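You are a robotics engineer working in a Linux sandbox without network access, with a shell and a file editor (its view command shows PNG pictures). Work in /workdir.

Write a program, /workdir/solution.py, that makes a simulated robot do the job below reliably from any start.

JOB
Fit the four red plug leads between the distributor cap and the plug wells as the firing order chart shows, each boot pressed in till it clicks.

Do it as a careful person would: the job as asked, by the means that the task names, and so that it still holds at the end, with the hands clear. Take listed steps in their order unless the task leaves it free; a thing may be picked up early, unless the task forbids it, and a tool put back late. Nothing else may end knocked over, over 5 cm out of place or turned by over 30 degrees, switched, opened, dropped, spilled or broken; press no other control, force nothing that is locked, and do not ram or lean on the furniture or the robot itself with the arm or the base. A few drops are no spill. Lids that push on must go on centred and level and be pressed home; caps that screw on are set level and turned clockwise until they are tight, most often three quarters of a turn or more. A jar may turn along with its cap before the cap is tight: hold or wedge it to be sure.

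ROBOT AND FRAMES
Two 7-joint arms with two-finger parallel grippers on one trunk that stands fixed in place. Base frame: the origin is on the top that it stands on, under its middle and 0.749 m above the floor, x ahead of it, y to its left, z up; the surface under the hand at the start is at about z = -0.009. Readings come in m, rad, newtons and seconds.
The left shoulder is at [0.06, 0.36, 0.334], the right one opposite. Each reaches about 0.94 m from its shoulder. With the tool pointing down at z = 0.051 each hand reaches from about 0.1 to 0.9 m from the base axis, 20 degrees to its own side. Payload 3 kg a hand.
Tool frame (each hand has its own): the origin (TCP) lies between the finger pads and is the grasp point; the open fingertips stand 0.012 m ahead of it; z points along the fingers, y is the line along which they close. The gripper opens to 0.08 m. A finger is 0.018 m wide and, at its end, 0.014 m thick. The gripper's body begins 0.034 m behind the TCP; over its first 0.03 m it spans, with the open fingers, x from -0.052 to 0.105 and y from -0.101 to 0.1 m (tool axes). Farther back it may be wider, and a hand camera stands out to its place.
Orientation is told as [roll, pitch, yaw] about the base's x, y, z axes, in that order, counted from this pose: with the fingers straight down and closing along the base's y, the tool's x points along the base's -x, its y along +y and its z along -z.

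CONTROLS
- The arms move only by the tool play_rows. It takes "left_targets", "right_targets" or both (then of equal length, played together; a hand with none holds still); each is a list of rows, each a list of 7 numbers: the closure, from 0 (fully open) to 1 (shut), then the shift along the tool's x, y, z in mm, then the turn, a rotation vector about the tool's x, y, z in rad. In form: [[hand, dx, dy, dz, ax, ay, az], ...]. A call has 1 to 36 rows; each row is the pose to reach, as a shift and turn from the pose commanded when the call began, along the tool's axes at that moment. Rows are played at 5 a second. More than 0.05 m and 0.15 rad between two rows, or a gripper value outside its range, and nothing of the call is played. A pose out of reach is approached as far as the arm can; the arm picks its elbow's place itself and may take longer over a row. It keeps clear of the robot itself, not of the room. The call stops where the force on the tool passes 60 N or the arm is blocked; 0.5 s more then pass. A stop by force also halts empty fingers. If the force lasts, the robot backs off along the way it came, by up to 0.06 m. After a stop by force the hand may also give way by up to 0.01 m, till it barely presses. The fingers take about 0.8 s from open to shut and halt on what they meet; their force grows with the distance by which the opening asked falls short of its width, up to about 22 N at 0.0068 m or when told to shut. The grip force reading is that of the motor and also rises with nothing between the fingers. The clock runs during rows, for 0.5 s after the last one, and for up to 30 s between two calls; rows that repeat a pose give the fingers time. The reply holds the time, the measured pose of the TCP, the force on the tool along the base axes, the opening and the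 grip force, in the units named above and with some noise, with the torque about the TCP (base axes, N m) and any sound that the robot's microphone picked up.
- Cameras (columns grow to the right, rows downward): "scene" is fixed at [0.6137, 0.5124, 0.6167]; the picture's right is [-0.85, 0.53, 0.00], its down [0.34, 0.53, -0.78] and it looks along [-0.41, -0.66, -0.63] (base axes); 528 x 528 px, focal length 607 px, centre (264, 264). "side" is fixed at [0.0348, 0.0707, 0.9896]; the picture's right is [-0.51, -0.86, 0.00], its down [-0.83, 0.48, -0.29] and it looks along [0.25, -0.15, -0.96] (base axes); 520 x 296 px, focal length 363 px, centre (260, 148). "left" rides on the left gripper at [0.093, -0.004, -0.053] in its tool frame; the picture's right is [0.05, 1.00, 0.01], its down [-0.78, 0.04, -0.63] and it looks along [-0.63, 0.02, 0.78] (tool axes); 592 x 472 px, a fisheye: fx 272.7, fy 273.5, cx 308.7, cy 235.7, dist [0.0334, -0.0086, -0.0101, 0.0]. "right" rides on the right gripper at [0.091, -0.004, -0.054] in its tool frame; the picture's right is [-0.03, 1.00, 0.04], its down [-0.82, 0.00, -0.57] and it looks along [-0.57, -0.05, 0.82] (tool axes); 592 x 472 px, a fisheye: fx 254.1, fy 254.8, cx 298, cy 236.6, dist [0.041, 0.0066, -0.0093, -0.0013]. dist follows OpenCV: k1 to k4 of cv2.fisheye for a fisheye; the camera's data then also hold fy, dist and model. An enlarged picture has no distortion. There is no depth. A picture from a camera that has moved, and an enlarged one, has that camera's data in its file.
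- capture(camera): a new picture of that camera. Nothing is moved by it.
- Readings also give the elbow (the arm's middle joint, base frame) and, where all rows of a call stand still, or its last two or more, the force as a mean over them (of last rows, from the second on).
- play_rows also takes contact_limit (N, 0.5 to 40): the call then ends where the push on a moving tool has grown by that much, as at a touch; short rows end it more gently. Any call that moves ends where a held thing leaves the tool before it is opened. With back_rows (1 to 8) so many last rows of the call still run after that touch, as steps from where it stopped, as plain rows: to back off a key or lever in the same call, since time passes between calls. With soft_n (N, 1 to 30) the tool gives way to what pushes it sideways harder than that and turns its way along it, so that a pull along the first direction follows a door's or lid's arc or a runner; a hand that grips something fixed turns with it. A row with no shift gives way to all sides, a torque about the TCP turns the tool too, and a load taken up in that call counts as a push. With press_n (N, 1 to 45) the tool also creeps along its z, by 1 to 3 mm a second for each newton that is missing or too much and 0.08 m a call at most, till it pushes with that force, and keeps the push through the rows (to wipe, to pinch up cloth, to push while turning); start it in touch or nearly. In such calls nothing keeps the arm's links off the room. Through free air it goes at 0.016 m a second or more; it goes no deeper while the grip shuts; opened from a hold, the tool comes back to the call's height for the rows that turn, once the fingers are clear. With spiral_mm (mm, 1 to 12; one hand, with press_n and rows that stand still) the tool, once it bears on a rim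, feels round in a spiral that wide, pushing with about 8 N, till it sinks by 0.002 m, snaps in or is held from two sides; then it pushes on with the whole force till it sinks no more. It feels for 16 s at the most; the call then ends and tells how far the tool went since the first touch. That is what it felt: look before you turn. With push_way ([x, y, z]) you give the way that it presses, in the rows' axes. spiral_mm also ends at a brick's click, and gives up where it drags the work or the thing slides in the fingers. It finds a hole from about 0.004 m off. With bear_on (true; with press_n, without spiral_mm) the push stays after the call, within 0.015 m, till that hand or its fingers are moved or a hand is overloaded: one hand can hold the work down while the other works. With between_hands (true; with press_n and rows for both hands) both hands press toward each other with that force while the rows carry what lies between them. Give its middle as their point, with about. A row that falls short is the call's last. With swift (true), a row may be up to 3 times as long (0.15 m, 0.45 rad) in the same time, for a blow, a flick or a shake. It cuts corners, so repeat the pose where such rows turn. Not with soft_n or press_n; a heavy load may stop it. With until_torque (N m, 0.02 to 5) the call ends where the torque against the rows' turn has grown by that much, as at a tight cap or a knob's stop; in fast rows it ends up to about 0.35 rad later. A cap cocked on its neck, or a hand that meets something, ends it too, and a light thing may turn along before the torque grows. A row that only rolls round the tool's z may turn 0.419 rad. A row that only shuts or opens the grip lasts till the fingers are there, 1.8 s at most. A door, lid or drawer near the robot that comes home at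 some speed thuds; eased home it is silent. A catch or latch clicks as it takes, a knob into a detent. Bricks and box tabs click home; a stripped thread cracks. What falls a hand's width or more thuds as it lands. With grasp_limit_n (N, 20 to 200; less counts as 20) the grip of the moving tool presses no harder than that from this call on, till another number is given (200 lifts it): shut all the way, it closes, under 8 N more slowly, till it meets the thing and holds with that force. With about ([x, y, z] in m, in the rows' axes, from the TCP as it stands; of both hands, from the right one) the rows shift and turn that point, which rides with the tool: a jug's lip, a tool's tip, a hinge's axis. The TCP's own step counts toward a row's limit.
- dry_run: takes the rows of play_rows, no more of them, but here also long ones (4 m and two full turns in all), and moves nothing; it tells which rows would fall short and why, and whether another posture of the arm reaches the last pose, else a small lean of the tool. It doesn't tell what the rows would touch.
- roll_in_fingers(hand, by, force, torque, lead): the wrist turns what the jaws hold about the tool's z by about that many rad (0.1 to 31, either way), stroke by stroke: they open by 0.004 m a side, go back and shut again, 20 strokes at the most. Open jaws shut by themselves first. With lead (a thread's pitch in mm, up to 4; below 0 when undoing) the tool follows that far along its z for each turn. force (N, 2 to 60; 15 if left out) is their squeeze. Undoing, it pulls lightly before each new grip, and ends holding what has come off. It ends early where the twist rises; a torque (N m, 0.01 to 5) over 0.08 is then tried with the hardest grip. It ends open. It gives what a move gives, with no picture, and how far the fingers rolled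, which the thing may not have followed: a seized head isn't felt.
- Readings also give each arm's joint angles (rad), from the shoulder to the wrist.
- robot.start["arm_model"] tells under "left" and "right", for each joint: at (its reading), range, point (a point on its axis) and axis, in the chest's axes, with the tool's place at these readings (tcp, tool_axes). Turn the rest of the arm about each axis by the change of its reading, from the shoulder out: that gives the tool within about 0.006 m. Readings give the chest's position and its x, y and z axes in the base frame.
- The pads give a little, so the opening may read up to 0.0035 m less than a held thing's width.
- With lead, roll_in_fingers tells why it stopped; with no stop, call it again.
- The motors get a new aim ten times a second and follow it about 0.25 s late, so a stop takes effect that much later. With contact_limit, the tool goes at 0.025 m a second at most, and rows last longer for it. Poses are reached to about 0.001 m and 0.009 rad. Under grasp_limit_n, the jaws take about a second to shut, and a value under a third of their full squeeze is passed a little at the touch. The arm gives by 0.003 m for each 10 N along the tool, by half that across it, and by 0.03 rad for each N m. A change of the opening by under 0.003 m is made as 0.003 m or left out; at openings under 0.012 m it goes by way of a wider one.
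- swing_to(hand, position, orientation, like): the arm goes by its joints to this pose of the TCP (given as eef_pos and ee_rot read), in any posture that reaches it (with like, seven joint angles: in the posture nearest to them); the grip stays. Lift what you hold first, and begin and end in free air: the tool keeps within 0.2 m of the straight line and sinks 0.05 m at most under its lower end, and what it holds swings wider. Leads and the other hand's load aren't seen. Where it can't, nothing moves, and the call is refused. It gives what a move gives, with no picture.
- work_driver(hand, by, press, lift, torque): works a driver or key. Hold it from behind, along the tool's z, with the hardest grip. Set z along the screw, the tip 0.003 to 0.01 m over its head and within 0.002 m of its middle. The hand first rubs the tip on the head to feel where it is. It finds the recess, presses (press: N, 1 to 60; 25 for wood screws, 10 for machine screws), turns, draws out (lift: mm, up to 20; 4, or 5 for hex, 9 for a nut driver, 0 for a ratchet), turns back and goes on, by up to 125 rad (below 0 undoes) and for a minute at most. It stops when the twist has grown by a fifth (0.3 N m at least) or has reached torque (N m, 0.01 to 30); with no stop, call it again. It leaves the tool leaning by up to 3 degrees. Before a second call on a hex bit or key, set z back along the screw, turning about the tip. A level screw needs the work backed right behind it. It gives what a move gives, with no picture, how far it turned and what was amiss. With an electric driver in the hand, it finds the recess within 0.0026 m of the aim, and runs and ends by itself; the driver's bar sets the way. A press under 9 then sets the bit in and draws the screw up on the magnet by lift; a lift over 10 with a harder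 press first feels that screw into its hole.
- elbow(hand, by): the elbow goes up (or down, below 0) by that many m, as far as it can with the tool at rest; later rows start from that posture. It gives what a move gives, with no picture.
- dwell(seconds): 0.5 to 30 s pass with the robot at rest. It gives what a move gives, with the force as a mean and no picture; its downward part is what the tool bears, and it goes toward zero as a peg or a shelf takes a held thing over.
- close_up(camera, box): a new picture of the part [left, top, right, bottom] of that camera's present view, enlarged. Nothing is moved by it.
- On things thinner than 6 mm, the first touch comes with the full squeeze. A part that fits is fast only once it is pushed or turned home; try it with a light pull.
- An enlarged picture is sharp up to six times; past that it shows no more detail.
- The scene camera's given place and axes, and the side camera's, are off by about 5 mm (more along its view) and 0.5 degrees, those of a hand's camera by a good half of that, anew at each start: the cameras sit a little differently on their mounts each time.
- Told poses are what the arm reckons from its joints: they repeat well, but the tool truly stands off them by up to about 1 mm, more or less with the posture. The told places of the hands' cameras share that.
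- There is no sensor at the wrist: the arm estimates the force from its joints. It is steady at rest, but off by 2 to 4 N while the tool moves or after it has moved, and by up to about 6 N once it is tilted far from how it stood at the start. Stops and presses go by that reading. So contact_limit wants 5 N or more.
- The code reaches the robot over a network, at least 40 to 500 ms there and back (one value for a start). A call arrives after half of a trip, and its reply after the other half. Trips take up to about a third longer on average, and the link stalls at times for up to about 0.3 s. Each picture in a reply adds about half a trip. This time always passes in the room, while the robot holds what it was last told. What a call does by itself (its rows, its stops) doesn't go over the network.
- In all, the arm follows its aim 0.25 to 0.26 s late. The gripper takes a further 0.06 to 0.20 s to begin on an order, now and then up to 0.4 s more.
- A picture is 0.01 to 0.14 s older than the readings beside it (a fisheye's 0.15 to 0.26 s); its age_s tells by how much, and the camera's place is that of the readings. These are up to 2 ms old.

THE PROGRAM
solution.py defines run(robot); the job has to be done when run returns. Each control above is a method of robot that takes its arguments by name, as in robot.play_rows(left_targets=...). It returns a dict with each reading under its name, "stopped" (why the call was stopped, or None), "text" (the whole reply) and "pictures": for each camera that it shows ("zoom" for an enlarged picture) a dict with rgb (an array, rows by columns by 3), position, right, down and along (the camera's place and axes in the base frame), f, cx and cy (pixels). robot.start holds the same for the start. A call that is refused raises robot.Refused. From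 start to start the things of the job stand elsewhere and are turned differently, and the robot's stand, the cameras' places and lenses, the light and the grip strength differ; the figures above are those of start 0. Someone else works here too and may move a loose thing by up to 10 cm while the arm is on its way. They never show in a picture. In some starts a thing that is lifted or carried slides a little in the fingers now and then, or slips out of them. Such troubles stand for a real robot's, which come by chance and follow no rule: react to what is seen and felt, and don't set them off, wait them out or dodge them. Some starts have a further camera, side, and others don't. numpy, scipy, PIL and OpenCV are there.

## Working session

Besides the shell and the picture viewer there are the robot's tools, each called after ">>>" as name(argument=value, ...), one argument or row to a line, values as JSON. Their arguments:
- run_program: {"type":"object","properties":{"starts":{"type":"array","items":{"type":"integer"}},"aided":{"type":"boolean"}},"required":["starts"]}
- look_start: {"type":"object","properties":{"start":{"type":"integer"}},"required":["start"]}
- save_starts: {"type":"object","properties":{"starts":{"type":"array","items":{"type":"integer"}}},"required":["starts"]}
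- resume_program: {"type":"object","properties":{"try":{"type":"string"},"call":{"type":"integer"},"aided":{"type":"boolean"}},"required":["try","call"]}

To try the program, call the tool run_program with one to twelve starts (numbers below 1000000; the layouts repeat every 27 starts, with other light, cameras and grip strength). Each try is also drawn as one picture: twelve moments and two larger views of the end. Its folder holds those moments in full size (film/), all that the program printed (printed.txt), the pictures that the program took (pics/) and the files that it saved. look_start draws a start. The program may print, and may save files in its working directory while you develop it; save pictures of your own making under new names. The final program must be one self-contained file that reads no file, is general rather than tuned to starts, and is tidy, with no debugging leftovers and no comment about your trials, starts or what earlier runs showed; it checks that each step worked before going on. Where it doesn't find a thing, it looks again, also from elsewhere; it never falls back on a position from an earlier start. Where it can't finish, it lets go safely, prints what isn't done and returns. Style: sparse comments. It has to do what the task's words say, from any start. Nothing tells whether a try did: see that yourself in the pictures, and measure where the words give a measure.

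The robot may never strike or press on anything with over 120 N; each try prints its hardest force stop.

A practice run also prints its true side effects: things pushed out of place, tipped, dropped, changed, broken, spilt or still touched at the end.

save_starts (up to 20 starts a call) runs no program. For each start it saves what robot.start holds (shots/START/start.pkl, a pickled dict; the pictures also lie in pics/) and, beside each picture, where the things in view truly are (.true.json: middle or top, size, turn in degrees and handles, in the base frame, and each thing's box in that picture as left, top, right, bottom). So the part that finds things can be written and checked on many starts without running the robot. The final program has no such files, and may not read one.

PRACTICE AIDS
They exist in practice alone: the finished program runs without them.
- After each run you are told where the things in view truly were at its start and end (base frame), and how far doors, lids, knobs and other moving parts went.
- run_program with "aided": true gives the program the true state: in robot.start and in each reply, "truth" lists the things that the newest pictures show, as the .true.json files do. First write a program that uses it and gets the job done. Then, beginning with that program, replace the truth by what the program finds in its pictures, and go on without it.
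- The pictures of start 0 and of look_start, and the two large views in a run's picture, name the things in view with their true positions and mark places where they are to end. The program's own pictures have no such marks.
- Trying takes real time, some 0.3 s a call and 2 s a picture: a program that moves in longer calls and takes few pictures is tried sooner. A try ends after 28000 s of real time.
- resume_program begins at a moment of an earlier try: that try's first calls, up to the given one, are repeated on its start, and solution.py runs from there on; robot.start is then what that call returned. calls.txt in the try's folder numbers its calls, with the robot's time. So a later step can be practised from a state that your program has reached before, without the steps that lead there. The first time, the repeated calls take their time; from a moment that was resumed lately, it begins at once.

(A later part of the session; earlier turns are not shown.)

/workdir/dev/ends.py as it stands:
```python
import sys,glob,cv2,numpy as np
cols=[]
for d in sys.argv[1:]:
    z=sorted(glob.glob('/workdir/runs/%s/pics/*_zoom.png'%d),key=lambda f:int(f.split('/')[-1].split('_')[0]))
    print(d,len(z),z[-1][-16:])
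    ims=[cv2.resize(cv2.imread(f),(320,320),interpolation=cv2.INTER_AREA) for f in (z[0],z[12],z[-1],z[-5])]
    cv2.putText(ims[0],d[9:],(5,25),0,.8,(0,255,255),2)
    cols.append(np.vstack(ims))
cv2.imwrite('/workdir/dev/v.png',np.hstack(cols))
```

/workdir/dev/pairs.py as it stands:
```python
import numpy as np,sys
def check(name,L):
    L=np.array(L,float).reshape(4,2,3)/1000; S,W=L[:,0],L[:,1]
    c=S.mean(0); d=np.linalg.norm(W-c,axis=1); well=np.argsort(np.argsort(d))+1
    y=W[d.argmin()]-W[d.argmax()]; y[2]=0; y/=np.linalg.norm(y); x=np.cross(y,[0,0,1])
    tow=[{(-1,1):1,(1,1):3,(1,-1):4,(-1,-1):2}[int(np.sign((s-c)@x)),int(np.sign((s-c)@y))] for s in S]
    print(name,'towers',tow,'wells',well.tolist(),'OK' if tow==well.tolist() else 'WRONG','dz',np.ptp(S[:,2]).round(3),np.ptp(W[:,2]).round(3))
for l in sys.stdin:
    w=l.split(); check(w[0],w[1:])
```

View /workdir/dev/v.png

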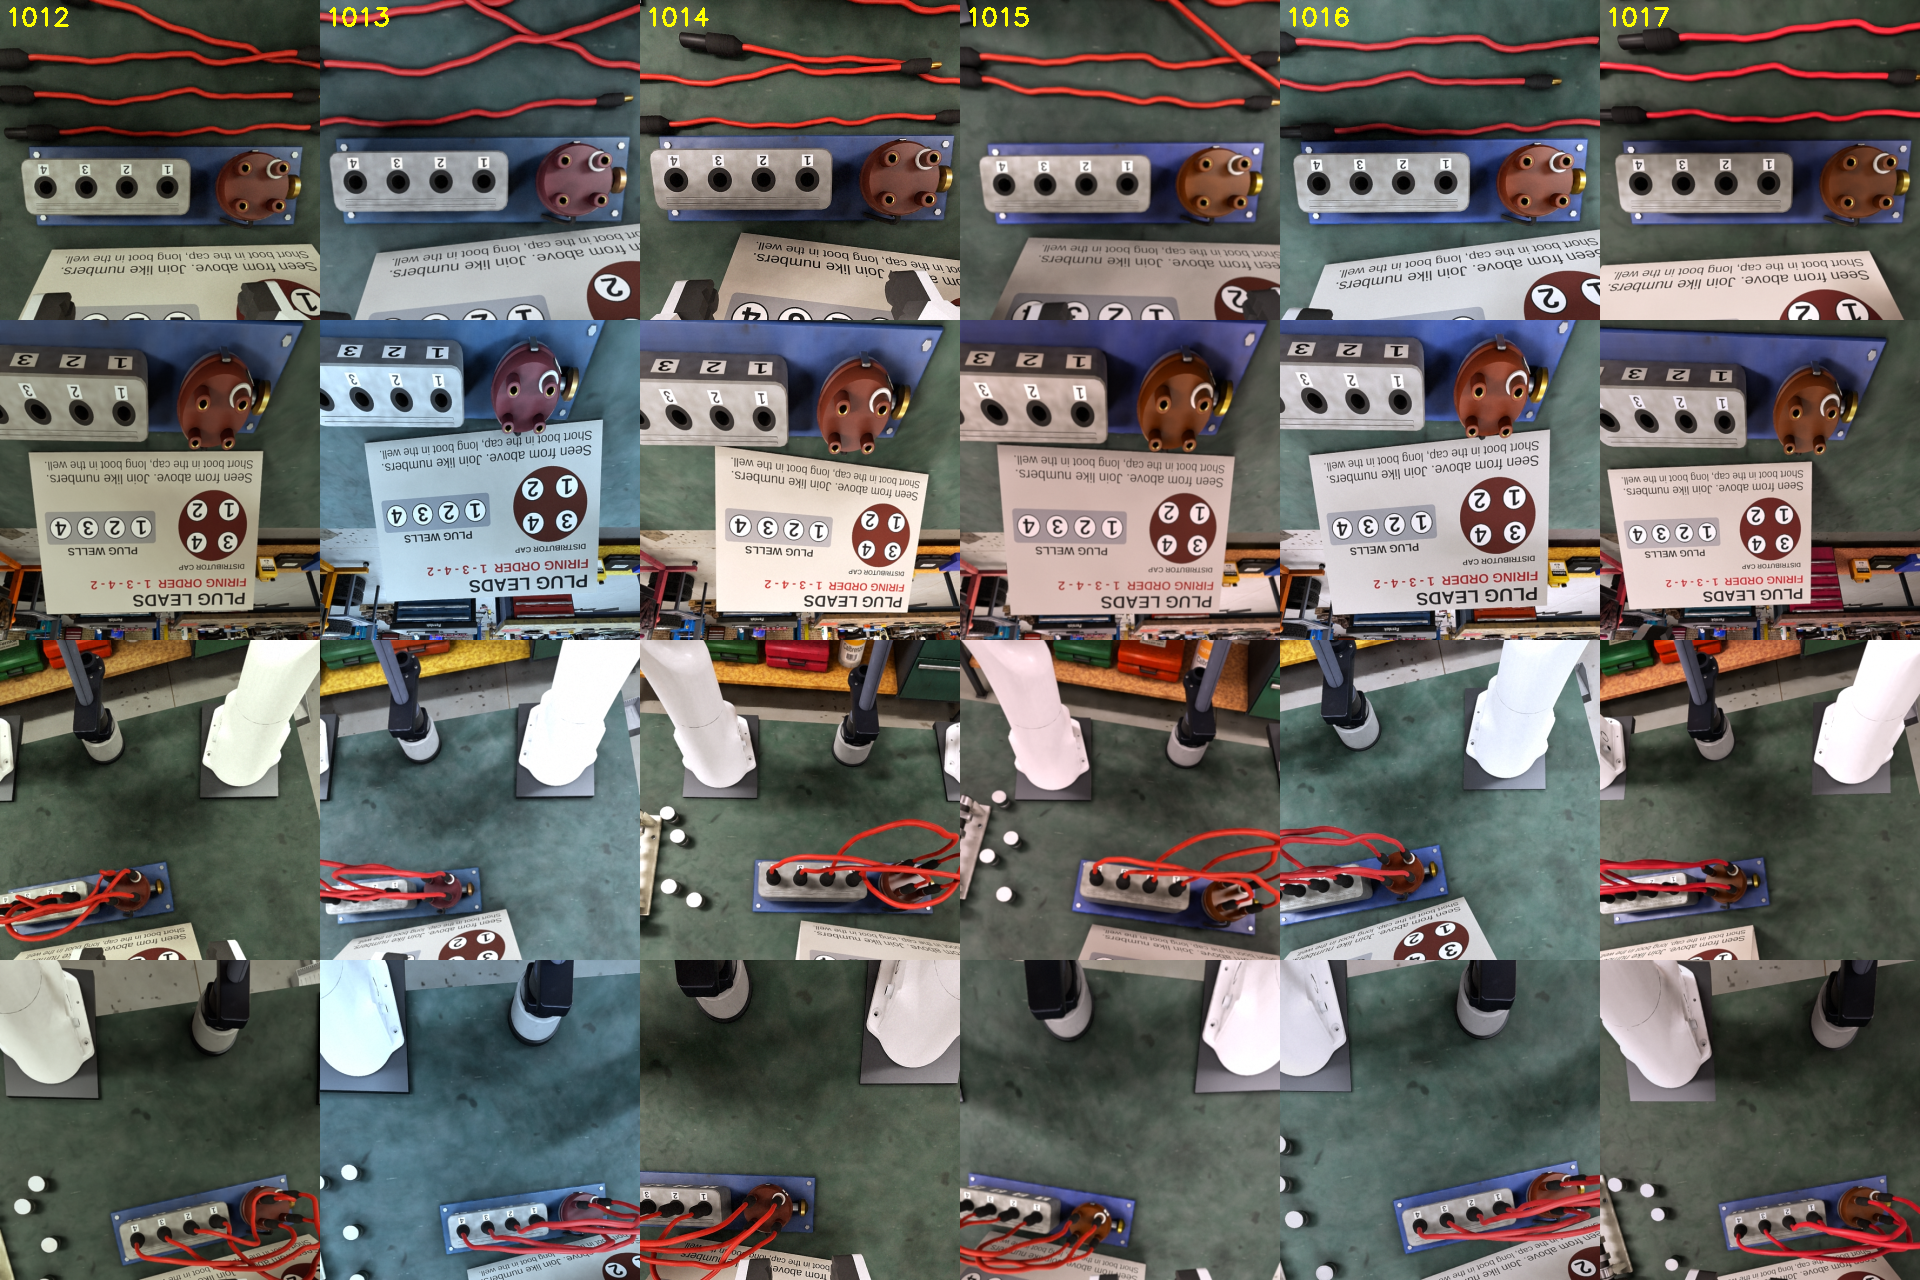

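>>> run_program(
  starts=[1020,1021,1022,1023,1024,1025],
  aided=false,
)

```text
start 1020: the program ran to its end; ended at 1245 s after 591 calls; force stops 0; side effects: none; picture: runs/039_start1020/film.png
truly, at the start (base frame, m): plug lead middle [0.194, 0.077, 0.003]; short lead boot middle [0.245, 0.29, 0.006], turned -13.0 degrees; long lead boot middle [0.14, -0.15, 0.008], turned -13.0 degrees; plug lead middle [0.257, 0.212, 0.003]; short lead boot middle [0.276, 0.431, 0.006], turned -5.0 degrees; long lead boot middle [0.237, -0.02, 0.008], turned -5.0 degrees; plug lead middle [0.324, 0.071, 0.003]; short lead boot middle [0.307, 0.29, 0.006], turned 4.0 degrees; long lead boot middle [0.342, -0.162, 0.008], turned 5.0 degrees; plug lead middle [0.371, 0.263, 0.003]; short lead boot middle [0.39, 0.482, 0.006], turned -5.0 degrees; long lead boot middle [0.354, 0.03, 0.008], turned -4.0 degrees; firing order chart middle [0.671, 0.193, 0.125], turned -87.0 degrees; shimmed tappet middle [0.476, -0.191, 0.011], turned -110.0 degrees; shimmed tappet middle [0.393, -0.263, 0.011], turned -142.0 degrees
truly, at the end (base frame, m): plug lead middle [0.436, 0.171, 0.201]; short lead boot middle [0.424, 0.249, 0.094], turned 63.0 degrees; long lead boot middle [0.435, 0.102, 0.069], turned 98.0 degrees; plug lead middle [0.456, 0.168, 0.189]; short lead boot middle [0.473, 0.29, 0.094], turned -5.0 degrees; long lead boot middle [0.43, 0.05, 0.069], turned 172.0 degrees; plug lead middle [0.433, 0.22, 0.203]; short lead boot middle [0.428, 0.295, 0.094], turned -52.0 degrees; long lead boot middle [0.439, 0.155, 0.069], turned -90.0 degrees; plug lead middle [0.454, 0.119, 0.189]; short lead boot middle [0.469, 0.245, 0.094],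 turned -41.0 degrees; long lead boot middle [0.426, -0.002, 0.069], turned -97.0 degrees
All four leads are fitted.

start 1021: the program ran to its end; ended at 1453 s after 745 calls; force stops 0; side effects: none; picture: runs/039_start1021/film.png
truly, at the start (base frame, m): plug lead middle [0.118, 0.017, -0.004]; short lead boot middle [0.025, 0.215, -0.001], turned 25.0 degrees; long lead boot middle [0.215, -0.192, 0.001], turned 25.0 degrees; plug lead middle [0.182, -0.073, -0.004]; short lead boot middle [0.089, 0.125, -0.001], turned 22.0 degrees; long lead boot middle [0.286, -0.279, 0.001], turned 27.0 degrees; plug lead middle [0.228, -0.05, -0.004]; short lead boot middle [0.121, 0.141, -0.001], turned 29.0 degrees; long lead boot middle [0.34, -0.252, 0.001], turned 29.0 degrees; plug lead middle [0.204, 0.062, -0.004]; short lead boot middle [0.085, 0.245, -0.001], turned 33.0 degrees; long lead boot middle [0.329, -0.133, 0.001], turned 33.0 degrees; firing order chart middle [0.555, 0.083, 0.116], turned -65.0 degrees; camshaft middle [0.556, -0.401, 0.029], turned -150.0 degrees; shimmed tappet middle [0.581, -0.249, 0.004], turned -15.0 degrees; shimmed tappet middle [0.504, -0.287, 0.004], turned -28.0 degrees
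truly, at the end (base frame, m): plug lead middle [0.343, 0.058, 0.182]; short lead boot middle [0.287, 0.161, 0.083], turned 70.0 degrees; long lead boot middle [0.385, -0.048, 0.059], turned -128.0 degrees; plug lead middle [0.363, 0.017, 0.179]; short lead boot middle [0.309, 0.124, 0.082], turned -23.0 degrees; long lead boot middle [0.41, -0.091, 0.058], turned -66.0 degrees; plug lead middle [0.319, 0.044, 0.189]; short lead boot middle [0.271, 0.103, 0.082], turned 69.0 degrees; long lead boot middle [0.359, -0.005, 0.058], turned 144.0 degrees; plug lead middle [0.302, 0.089, 0.19]; short lead boot middle [0.25, 0.14, 0.082], turned 31.0 degrees; long lead boot middle [0.334, 0.038, 0.058], turned 170.0 degrees
Looking again: the next lead was not made out.
Looking again: no free way to the lead.
All four leads are fitted.

start 1022: the program ran to its end; ended at 1276 s after 589 calls; force stops 0; side effects: none; picture: runs/039_start1022/film.png
truly, at the start (base frame, m): plug lead middle [0.172, -0.107, -0.003]; short lead boot middle [0.163, 0.112, 0.0], turned 2.0 degrees; long lead boot middle [0.181, -0.339, 0.002], turned 2.0 degrees; plug lead middle [0.235, 0.096, 0.0]; short lead boot middle [0.271, 0.312, 0.0], turned -6.0 degrees; long lead boot middle [0.16, -0.122, 0.007], turned -37.0 degrees; plug lead middle [0.186, -0.047, 0.0]; short lead boot middle [0.069, 0.134, 0.0], turned 36.0 degrees; long lead boot middle [0.232, -0.267, 0.002], turned -2.0 degrees; plug lead middle [0.277, 0.072, 0.0]; short lead boot middle [0.199, 0.276, 0.0], turned 23.0 degrees; long lead boot middle [0.323, -0.155, 0.002], turned -170.0 degrees; firing order chart middle [0.628, -0.066, 0.127], turned -86.0 degrees; shimmed tappet middle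 [0.473, -0.379, 0.006], turned -96.0 degrees; shimmed tappet middle [0.414, -0.378, 0.006], turned -70.0 degrees; shimmed tappet middle [0.35, -0.354, 0.006], turned -129.0 degrees
truly, at the end (base frame, m): plug lead middle [0.386, 0.006, 0.194]; short lead boot middle [0.368, 0.082, 0.087], turned 50.0 degrees; long lead boot middle [0.402, -0.06, 0.062], turned 95.0 degrees; plug lead middle [0.414, -0.041, 0.181]; short lead boot middle [0.413, 0.085, 0.087], turned 55.0 degrees; long lead boot middle [0.411, -0.164, 0.062], turned 174.0 degrees; plug lead middle [0.386, 0.054, 0.194]; short lead boot middle [0.364, 0.127, 0.087], turned 64.0 degrees; long lead boot middle [0.398, -0.008, 0.062], turned 106.0 degrees; plug lead middle [0.416, 0.007, 0.185]; short lead boot middle [0.409, 0.13, 0.087], turned 3.0 degrees; long lead boot middle [0.407, -0.112, 0.062], turned -137.0 degrees; camshaft middle [0.41, -0.499, 0.033], turned -175.0 degrees
All four leads are fitted.

start 1023: the program ran to its end; ended at 1221 s after 548 calls; force stops 0; side effects: none; picture: runs/039_start1023/film.png
truly, at the start (base frame, m): plug lead middle [0.171, -0.033, -0.002]; short lead boot middle [0.099, 0.175, 0.001], turned 19.0 degrees; long lead boot middle [0.248, -0.254, 0.003], turned 19.0 degrees; plug lead middle [0.231, 0.046, -0.002]; short lead boot middle [0.182, 0.26, 0.001], turned 13.0 degrees; long lead boot middle [0.281, -0.182, 0.003], turned 13.0 degrees; plug lead middle [0.273, 0.047, -0.002]; short lead boot middle [0.225, 0.261, 0.001], turned 13.0 degrees; long lead boot middle [0.324, -0.181, 0.003], turned 13.0 degrees; plug lead middle [0.321, 0.119, -0.002]; short lead boot middle [0.285, 0.336, 0.001], turned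 9.0 degrees; long lead boot middle [0.357, -0.112, 0.003], turned 9.0 degrees; firing order chart middle [0.601, 0.187, 0.125], turned -85.0 degrees; shimmed tappet middle [0.585, -0.295, 0.005], turned -43.0 degrees; shimmed tappet middle [0.487, -0.306, 0.005], turned -94.0 degrees; camshaft middle [0.483, -0.405, 0.032], turned -167.0 degrees
truly, at the end (base frame, m): plug lead middle [0.386, 0.142, 0.198]; short lead boot middle [0.352, 0.212, 0.09], turned 73.0 degrees; long lead boot middle [0.405, 0.08, 0.064], turned 126.0 degrees; plug lead middle [0.388, 0.095, 0.197]; short lead boot middle [0.362, 0.167, 0.09], turned 64.0 degrees; long lead boot middle [0.417, 0.028, 0.064], turned 80.0 degrees; plug lead middle [0.423, 0.046, 0.183]; short lead boot middle [0.407, 0.177, 0.09], turned 63.0 degrees; long lead boot middle [0.44, -0.075, 0.064], turned 155.0 degrees; plug lead middle [0.42, 0.096, 0.186]; short lead boot middle [0.397, 0.222, 0.09], turned 48.0 degrees; long lead boot middle [0.428, -0.023, 0.064], turned 144.0 degrees
All four leads are fitted.

start 1024: the program ran to its end; ended at 1047 s after 588 calls; force stops 0; side effects: none; picture: runs/039_start1024/film.png
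truly, at the start (base frame, m): plug lead middle [0.18, 0.059, -0.001]; short lead boot middle [0.257, 0.265, -0.001], turned -20.0 degrees; long lead boot middle [0.094, -0.158, 0.002], turned -25.0 degrees; plug lead middle [0.175, 0.003, -0.004]; short lead boot middle [0.163, 0.223, -0.001], turned -3.0 degrees; long lead boot middle [0.189, -0.23, 0.002], turned 0.0 degrees; plug lead middle [0.25, -0.03, -0.004]; short lead boot middle [0.261, 0.189, -0.001], turned -3.0 degrees; long lead boot middle [0.238, -0.264, 0.002], turned -3.0 degrees; plug lead middle [0.316, 0.087, -0.004]; short lead boot middle [0.343, 0.305, -0.001], turned -7.0 degrees; long lead boot middle [0.287, -0.145, 0.002], turned -7.0 degrees; firing order chart middle [0.621, -0.051, 0.115], turned -95.0 degrees; shimmed tappet middle [0.443, -0.387, 0.003], turned -67.0 degrees; shimmed tappet middle [0.317, -0.374, 0.003], turned -132.0 degrees; camshaft middle [0.334, -0.521, 0.029], turned 177.0 degrees
truly, at the end (base frame, m): plug lead middle [0.404, -0.071, 0.182]; short lead boot middle [0.423, 0.059, 0.088], turned 47.0 degrees; long lead boot middle [0.385, -0.192, 0.063], turned 77.0 degrees; plug lead middle [0.397, 0.033, 0.196]; short lead boot middle [0.38, 0.108, 0.088], turned -51.0 degrees; long lead boot middle [0.394, -0.033, 0.063], turned -173.0 degrees; plug lead middle [0.382, -0.018, 0.195]; short lead boot middle [0.377, 0.062, 0.088], turned 43.0 degrees; long lead boot middle [0.391, -0.086, 0.063], turned 52.0 degrees; plug lead middle [0.412, -0.021, 0.185]; short lead boot middle [0.426, 0.105, 0.088], turned -50.0 degrees; long lead boot middle [0.388, -0.139, 0.063], turned 177.0 degrees; camshaft middle [0.334, -0.521, 0.029], turned 177.0 degrees
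All four leads are fitted.

start 1025: the program ran to its end; ended at 1920 s after 836 calls; force stops 0; side effects: none; picture: runs/039_start1025/film.png
truly, at the start (base frame, m): plug lead middle [0.253, -0.274, -0.005]; short lead boot middle [0.124, -0.099, -0.002], turned 36.0 degrees; long lead boot middle [0.389, -0.46, 0.0], turned 36.0 degrees; plug lead middle [0.19, -0.098, -0.005]; short lead boot middle [0.07, 0.083, -0.002], turned 33.0 degrees; long lead boot middle [0.317, -0.291, 0.0], turned 33.0 degrees; plug lead middle [0.269, -0.176, -0.005]; short lead boot middle [0.152, 0.008, -0.002], turned 33.0 degrees; long lead boot middle [0.393, -0.37, 0.0], turned 33.0 degrees; plug lead middle [0.321, -0.146, -0.005]; short lead boot middle [0.189, 0.026, -0.002], turned 37.0 degrees; long lead boot middle [0.46, -0.33, 0.0], turned 37.0 degrees; shimmed tappet middle [0.431, -0.558, 0.003], turned -49.0 degrees; firing order chart middle [0.508, 0.076, 0.12], turned -65.0 degrees; shimmed tappet middle [0.477, -0.5, 0.003], turned -6.0 degrees; camshaft middle [0.618, -0.52, 0.033], turned -148.0 degrees
truly, at the end (base frame, m): plug lead middle [0.409, -0.111, 0.176]; short lead boot middle [0.356, -0.004, 0.08], turned 60.0 degrees; long lead boot middle [0.461, -0.212, 0.056], turned 118.0 degrees; plug lead middle [0.365, -0.079, 0.186]; short lead boot middle [0.32, -0.026, 0.08], turned 64.0 degrees; long lead boot middle [0.409, -0.129, 0.056], turned 97.0 degrees; plug lead middle [0.351, -0.043, 0.186]; short lead boot middle [0.298, 0.01, 0.08], turned 49.0 degrees; long lead boot middle [0.383, -0.088, 0.056], turned -174.0 degrees; plug lead middle [0.393, -0.071, 0.178]; short lead boot middle [0.334,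 0.032, 0.08], turned 51.0 degrees; long lead boot middle [0.435, -0.171, 0.056], turned 149.0 degrees; shimmed tappet middle [0.431, -0.558, 0.003], turned -49.0 degrees
Looking again: a pose was out of reach.
All four leads are fitted.
```

```bash
cd /workdir && python3 dev/pairs.py <<'E'
1020 424 249 94 435 102 69 473 290 94 430 50 69 428 295 94 439 155 69 469 245 94 426 -2 69
1021 287 161 83 385 -48 59 309 124 82 410 -91 58 271 103 82 359 -5 58 250 140 82 334 38 58
1022 368 82 87 402 -60 62 413 85 87 411 -164 62 364 127 87 398 -8 62 409 130 87 407 -112 62
1023 352 212 90 405 80 64 362 167 90 417 28 64 407 177 90 440 -75 64 397 222 90 428 -23 64
1024 423 59 88 385 -192 63 380 108 88 394 -33 63 377 62 88 391 -86 63 426 105 88 388 -139 63
1025 356 -4 80 461 -212 56 320 -26 80 409 -129 56 298 10 80 383 -88 56 334 32 80 435 -171 56
E
python3 dev/ends.py 039_start102{0,1,2,3,4,5}
```

```text
1020 towers [2, 3, 1, 4] wells [2, 3, 1, 4] OK dz 0.0 0.0
1021 towers [3, 4, 2, 1] wells [3, 4, 2, 1] OK dz 0.001 0.001
1022 towers [2, 4, 1, 3] wells [2, 4, 1, 3] OK dz 0.0 0.0
1023 towers [1, 2, 4, 3] wells [1, 2, 4, 3] OK dz 0.0 0.0
1024 towers [4, 1, 2, 3] wells [4, 1, 2, 3] OK dz 0.0 0.0
1025 towers [4, 2, 1, 3] wells [4, 2, 1, 3] OK dz 0.0 0.0
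039_start1020 109 ics/640_zoom.png
039_start1021 131 ics/799_zoom.png
039_start1022 115 ics/640_zoom.png
039_start1023 100 ics/600_zoom.png
039_start1024 107 ics/634_zoom.png
039_start1025 146 ics/893_zoom.png
```

View /workdir/dev/v.png

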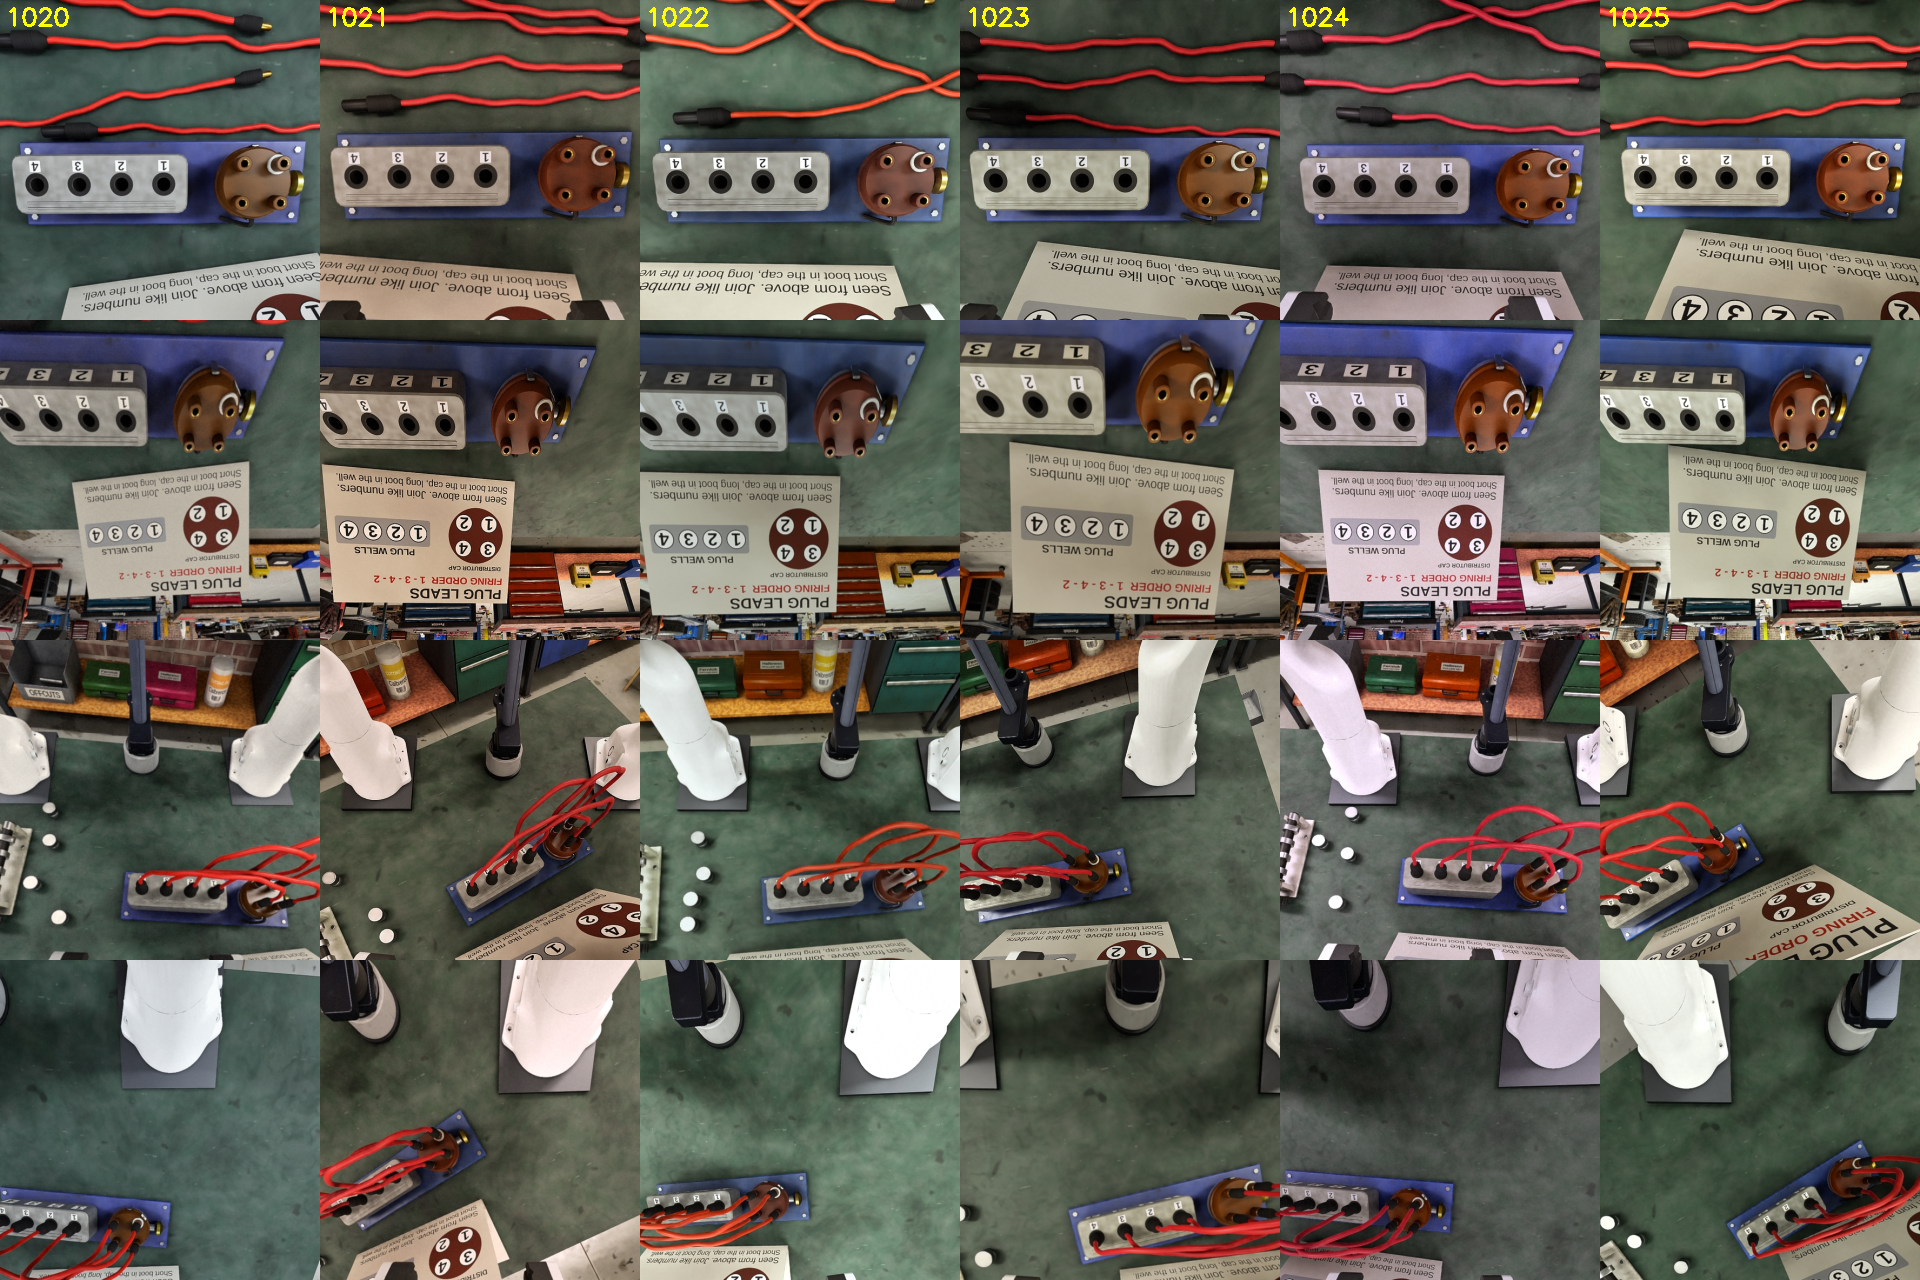

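>>> run_program(
  starts=[540000,540019,540020,540011,540002],
  aided=false,
)

```text
start 540000: the program ran to its end; ended at 1475 s after 725 calls; force stops 0; side effects: none; picture: runs/040_start540000/film.png
truly, at the start (base frame, m): plug lead middle [0.203, -0.009, -0.004]; short lead boot middle [0.225, 0.207, -0.001], turned -6.0 degrees; long lead boot middle [0.178, -0.238, 0.001], turned -6.0 degrees; plug lead middle [0.219, -0.115, -0.004]; short lead boot middle [0.254, 0.1, -0.001], turned -9.0 degrees; long lead boot middle [0.181, -0.342, 0.001], turned -9.0 degrees; plug lead middle [0.275, -0.172, 0.0]; short lead boot middle [0.298, 0.042, -0.001], turned 171.0 degrees; long lead boot middle [0.291, -0.399, 0.001], turned 13.0 degrees; plug lead middle [0.306, -0.013, 0.001]; short lead boot middle [0.384, 0.188, -0.001], turned 154.0 degrees; long lead boot middle [0.278, -0.238, 0.002], turned 2.0 degrees; shimmed tappet middle [0.419, -0.525, 0.004], turned -53.0 degrees; firing order chart middle [0.591, -0.137, 0.121], turned -103.0 degrees; camshaft middle [0.295, -0.616, 0.034], turned 171.0 degrees; shimmed tappet middle [0.305, -0.536, 0.004], turned -110.0 degrees
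truly, at the end (base frame, m): plug lead middle [0.421, -0.133, 0.177]; short lead boot middle [0.445, -0.015, 0.08], turned 3.0 degrees; long lead boot middle [0.388, -0.232, 0.056], turned 44.0 degrees; plug lead middle [0.409, -0.171, 0.176]; short lead boot middle [0.438, -0.057, 0.08], turned 7.0 degrees; long lead boot middle [0.38, -0.28, 0.056], turned 169.0 degrees; plug lead middle [0.394, -0.111, 0.188]; short lead boot middle [0.397, -0.049, 0.08], turned -134.0 degrees; long lead boot middle [0.396, -0.184, 0.056], turned -32.0 degrees; plug lead middle [0.41, -0.082, 0.187]; short lead boot middle [0.404, -0.008, 0.08], turned -47.0 degrees; long lead boot middle [0.403, -0.137, 0.056], turned 134.0 degrees; camshaft middle [0.295, -0.616, 0.034], turned 171.0 degrees; shimmed tappet middle [0.305, -0.536, 0.004], turned -110.0 degrees; shimmed tappet middle [0.419, -0.525, 0.004], turned -53.0 degrees
All four leads are fitted.

start 540019: the program ran to its end; ended at 1173 s after 651 calls; force stops 1, the hardest at 60 N; side effects: none; picture: runs/040_start540019/film.png
truly, at the start (base frame, m): plug lead middle [0.197, 0.094, -0.004]; short lead boot middle [0.203, 0.311, -0.002], turned -2.0 degrees; long lead boot middle [0.189, -0.137, 0.001], turned -2.0 degrees; plug lead middle [0.252, 0.034, -0.004]; short lead boot middle [0.257, 0.252, -0.002], turned -1.0 degrees; long lead boot middle [0.247, -0.196, 0.001], turned -1.0 degrees; plug lead middle [0.296, 0.055, -0.004]; short lead boot middle [0.296, 0.273, -0.002], turned 0.0 degrees; long lead boot middle [0.295, -0.175, 0.001], turned 0.0 degrees; plug lead middle [0.346, -0.003, -0.004]; short lead boot middle [0.346, 0.215, -0.002], turned 0.0 degrees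; long lead boot middle [0.345, -0.233, 0.001], turned 0.0 degrees; firing order chart middle [0.655, 0.05, 0.12], turned -87.0 degrees; shimmed tappet middle [0.51, -0.324, 0.004], turned -78.0 degrees; shimmed tappet middle [0.406, -0.342, 0.004], turned -90.0 degrees; camshaft middle [0.399, -0.432, 0.029], turned 180.0 degrees
truly, at the end (base frame, m): plug lead middle [0.426, 0.118, 0.187]; short lead boot middle [0.411, 0.187, 0.08], turned 52.0 degrees; long lead boot middle [0.431, 0.058, 0.057], turned 126.0 degrees; plug lead middle [0.45, 0.071, 0.177]; short lead boot middle [0.453, 0.186, 0.08], turned -35.0 degrees; long lead boot middle [0.431, -0.039, 0.057], turned -144.0 degrees; plug lead middle [0.442, 0.022, 0.176]; short lead boot middle [0.453, 0.144, 0.08], turned 24.0 degrees; long lead boot middle [0.431, -0.088, 0.057], turned 162.0 degrees; plug lead middle [0.421, 0.073, 0.187]; short lead boot middle [0.411, 0.144, 0.08], turned 49.0 degrees; long lead boot middle [0.431, 0.01, 0.057], turned 100.0 degrees; camshaft middle [0.399, -0.432, 0.029], turned 180.0 degrees
Looking again: the hand did not get down to the lead.
All four leads are fitted.

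start 540020: the program ran to its end; ended at 1149 s after 617 calls; force stops 0; side effects: none; picture: runs/040_start540020/film.png
truly, at the start (base frame, m): plug lead middle [0.176, 0.002, -0.002]; short lead boot middle [0.195, 0.221, 0.001], turned -5.0 degrees; long lead boot middle [0.154, -0.232, 0.003], turned -5.0 degrees; plug lead middle [0.254, 0.117, -0.002]; short lead boot middle [0.262, 0.337, 0.001], turned -2.0 degrees; long lead boot middle [0.245, -0.118, 0.003], turned -2.0 degrees; plug lead middle [0.265, -0.062, -0.002]; short lead boot middle [0.276, 0.158, 0.001], turned -3.0 degrees; long lead boot middle [0.254, -0.297, 0.003], turned -3.0 degrees; plug lead middle [0.336, -0.072, -0.002]; short lead boot middle [0.351, 0.148, 0.001], turned -4.0 degrees; long lead boot middle [0.32, -0.306, 0.003], turned -4.0 degrees; firing order chart middle [0.606, -0.092, 0.122], turned -97.0 degrees; shimmed tappet middle [0.381, -0.368, 0.006], turned -66.0 degrees; shimmed tappet middle [0.448, -0.405, 0.006], turned -115.0 degrees; camshaft middle [0.362, -0.492, 0.03], turned 177.0 degrees
truly, at the end (base frame, m): plug lead middle [0.444, 0.005, 0.187]; short lead boot middle [0.454, 0.138, 0.093], turned -37.0 degrees; long lead boot middle [0.416, -0.113, 0.066], turned 116.0 degrees; plug lead middle [0.432, -0.04, 0.185]; short lead boot middle [0.451, 0.091, 0.092], turned 47.0 degrees; long lead boot middle [0.412, -0.167, 0.066], turned 93.0 degrees; plug lead middle [0.419, 0.062, 0.201]; short lead boot middle [0.407, 0.141, 0.092], turned -50.0 degrees; long lead boot middle [0.422, -0.004, 0.066], turned -106.0 degrees; plug lead middle [0.416, 0.012, 0.201]; short lead boot middle [0.404, 0.094, 0.092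], turned 3.0 degrees; long lead boot middle [0.419, -0.058, 0.066], turned 158.0 degrees; camshaft middle [0.362, -0.492, 0.03], turned 177.0 degrees
All four leads are fitted.

start 540011: the program ran to its end; ended at 1020 s after 590 calls; force stops 0; side effects: none; picture: runs/040_start540011/film.png
truly, at the start (base frame, m): plug lead middle [0.188, 0.062, 0.001]; short lead boot middle [0.259, 0.267, 0.0], turned -18.0 degrees; long lead boot middle [0.083, -0.142, 0.002], turned 152.0 degrees; plug lead middle [0.169, -0.046, -0.002]; short lead boot middle [0.171, 0.172, 0.0], turned -3.0 degrees; long lead boot middle [0.171, -0.277, 0.002], turned 0.0 degrees; plug lead middle [0.241, -0.07, -0.002]; short lead boot middle [0.259, 0.147, 0.0], turned -5.0 degrees; long lead boot middle [0.221, -0.3, 0.002], turned -5.0 degrees; plug lead middle [0.29, -0.018, -0.002]; short lead boot middle [0.305, 0.199, 0.0], turned -4.0 degrees; long lead boot middle [0.272, -0.248, 0.002], turned -4.0 degrees; firing order chart middle [0.587, -0.027, 0.119], turned -101.0 degrees; shimmed tappet middle [0.424, -0.483, 0.005], turned -138.0 degrees; camshaft middle [0.307, -0.548, 0.035], turned 173.0 degrees; shimmed tappet middle [0.265, -0.47, 0.005], turned -127.0 degrees
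truly, at the end (base frame, m): plug lead middle [0.395, -0.098, 0.178]; short lead boot middle [0.423, 0.019, 0.082], turned 84.0 degrees; long lead boot middle [0.375, -0.21, 0.059], turned 4.0 degrees; plug lead middle [0.385, -0.045, 0.188]; short lead boot middle [0.381, 0.025, 0.082], turned 11.0 degrees; long lead boot middle [0.386, -0.113, 0.059], turned 144.0 degrees; plug lead middle [0.393, -0.01, 0.189]; short lead boot middle [0.386, 0.067, 0.082], turned -53.0 degrees; long lead boot middle [0.392, -0.064, 0.059], turned 164.0 degrees; plug lead middle [0.408, -0.055, 0.181]; short lead boot middle [0.428, 0.061, 0.082], turned -54.0 degrees; long lead boot middle [0.381, -0.161, 0.059], turned 175.0 degrees; camshaft middle [0.307, -0.548, 0.035], turned 173.0 degrees
All four leads are fitted.

start 540002: the program ran to its end; ended at 1305 s after 711 calls; force stops 0; side effects: none; picture: runs/040_start540002/film.png
truly, at the start (base frame, m): plug lead middle [0.153, -0.122, -0.002]; short lead boot middle [0.096, 0.091, 0.001], turned 15.0 degrees; long lead boot middle [0.214, -0.351, 0.004], turned 15.0 degrees; plug lead middle [0.216, 0.068, 0.003]; short lead boot middle [0.196, 0.288, 0.001], turned 4.0 degrees; long lead boot middle [0.226, -0.168, 0.004], turned -177.0 degrees; plug lead middle [0.243, -0.032, -0.002]; short lead boot middle [0.14, 0.163, 0.001], turned 34.0 degrees; long lead boot middle [0.304, -0.257, 0.004], turned 8.0 degrees; plug lead middle [0.292, -0.031, -0.002]; short lead boot middle [0.235, 0.183, 0.001], turned 14.0 degrees; long lead boot middle [0.352, -0.259, 0.004], turned 15.0 degrees; firing order chart middle [0.591, 0.05, 0.124], turned -86.0 degrees; camshaft middle [0.473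, -0.505, 0.035], turned -167.0 degrees; shimmed tappet middle [0.544, -0.382, 0.005], turned -34.0 degrees; shimmed tappet middle [0.448, -0.419, 0.005], turned -86.0 degrees
truly, at the end (base frame, m): plug lead middle [0.378, -0.005, 0.204]; short lead boot middle [0.341, 0.071, 0.096], turned 57.0 degrees; long lead boot middle [0.4, -0.075, 0.069], turned 153.0 degrees; plug lead middle [0.4, -0.002, 0.188]; short lead boot middle [0.377, 0.129, 0.096], turned 93.0 degrees; long lead boot middle [0.414, -0.13, 0.069], turned 94.0 degrees; plug lead middle [0.409, -0.055, 0.187]; short lead boot middle [0.388, 0.081, 0.096], turned 56.0 degrees; long lead boot middle [0.427, -0.185, 0.069], turned -169.0 degrees; plug lead middle [0.367, 0.046, 0.205]; short lead boot middle [0.329, 0.118, 0.096], turned 59.0 degrees; long lead boot middle [0.388, -0.021, 0.069], turned -162.0 degrees; camshaft middle [0.473, -0.505, 0.035], turned -167.0 degrees
Looking again: the fingers did not close on the lead.
All four leads are fitted.
```

```bash
cd /workdir && python3 dev/pairs.py <<'E'
540000 445 -15 80 388 -232 56 438 -57 80 380 -280 56 397 -49 80 396 -184 56 404 -8 80 403 -137 56
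540019 411 187 80 431 58 57 453 186 80 431 -39 57 453 144 80 431 -88 57 411 144 80 431 10 57
540020 454 138 93 416 -113 66 451 91 92 412 -167 66 407 141 92 422 -4 66 404 94 92 419 -58 66
540011 423 19 82 375 -210 59 381 25 82 386 -113 59 386 67 82 392 -64 59 428 61 82 381 -161 59
540002 341 71 96 400 -75 69 377 129 96 414 -130 69 388 81 96 427 -185 69 329 118 96 388 -21 69
E
```

```text
540000 towers [3, 4, 2, 1] wells [3, 4, 2, 1] OK dz 0.0 0.0
540019 towers [1, 3, 4, 2] wells [1, 3, 4, 2] OK dz 0.0 0.0
540020 towers [3, 4, 1, 2] wells [3, 4, 1, 2] OK dz 0.001 0.0
540011 towers [4, 2, 1, 3] wells [4, 2, 1, 3] OK dz 0.0 0.0
540002 towers [2, 3, 4, 1] wells [2, 3, 4, 1] OK dz 0.0 0.0
```

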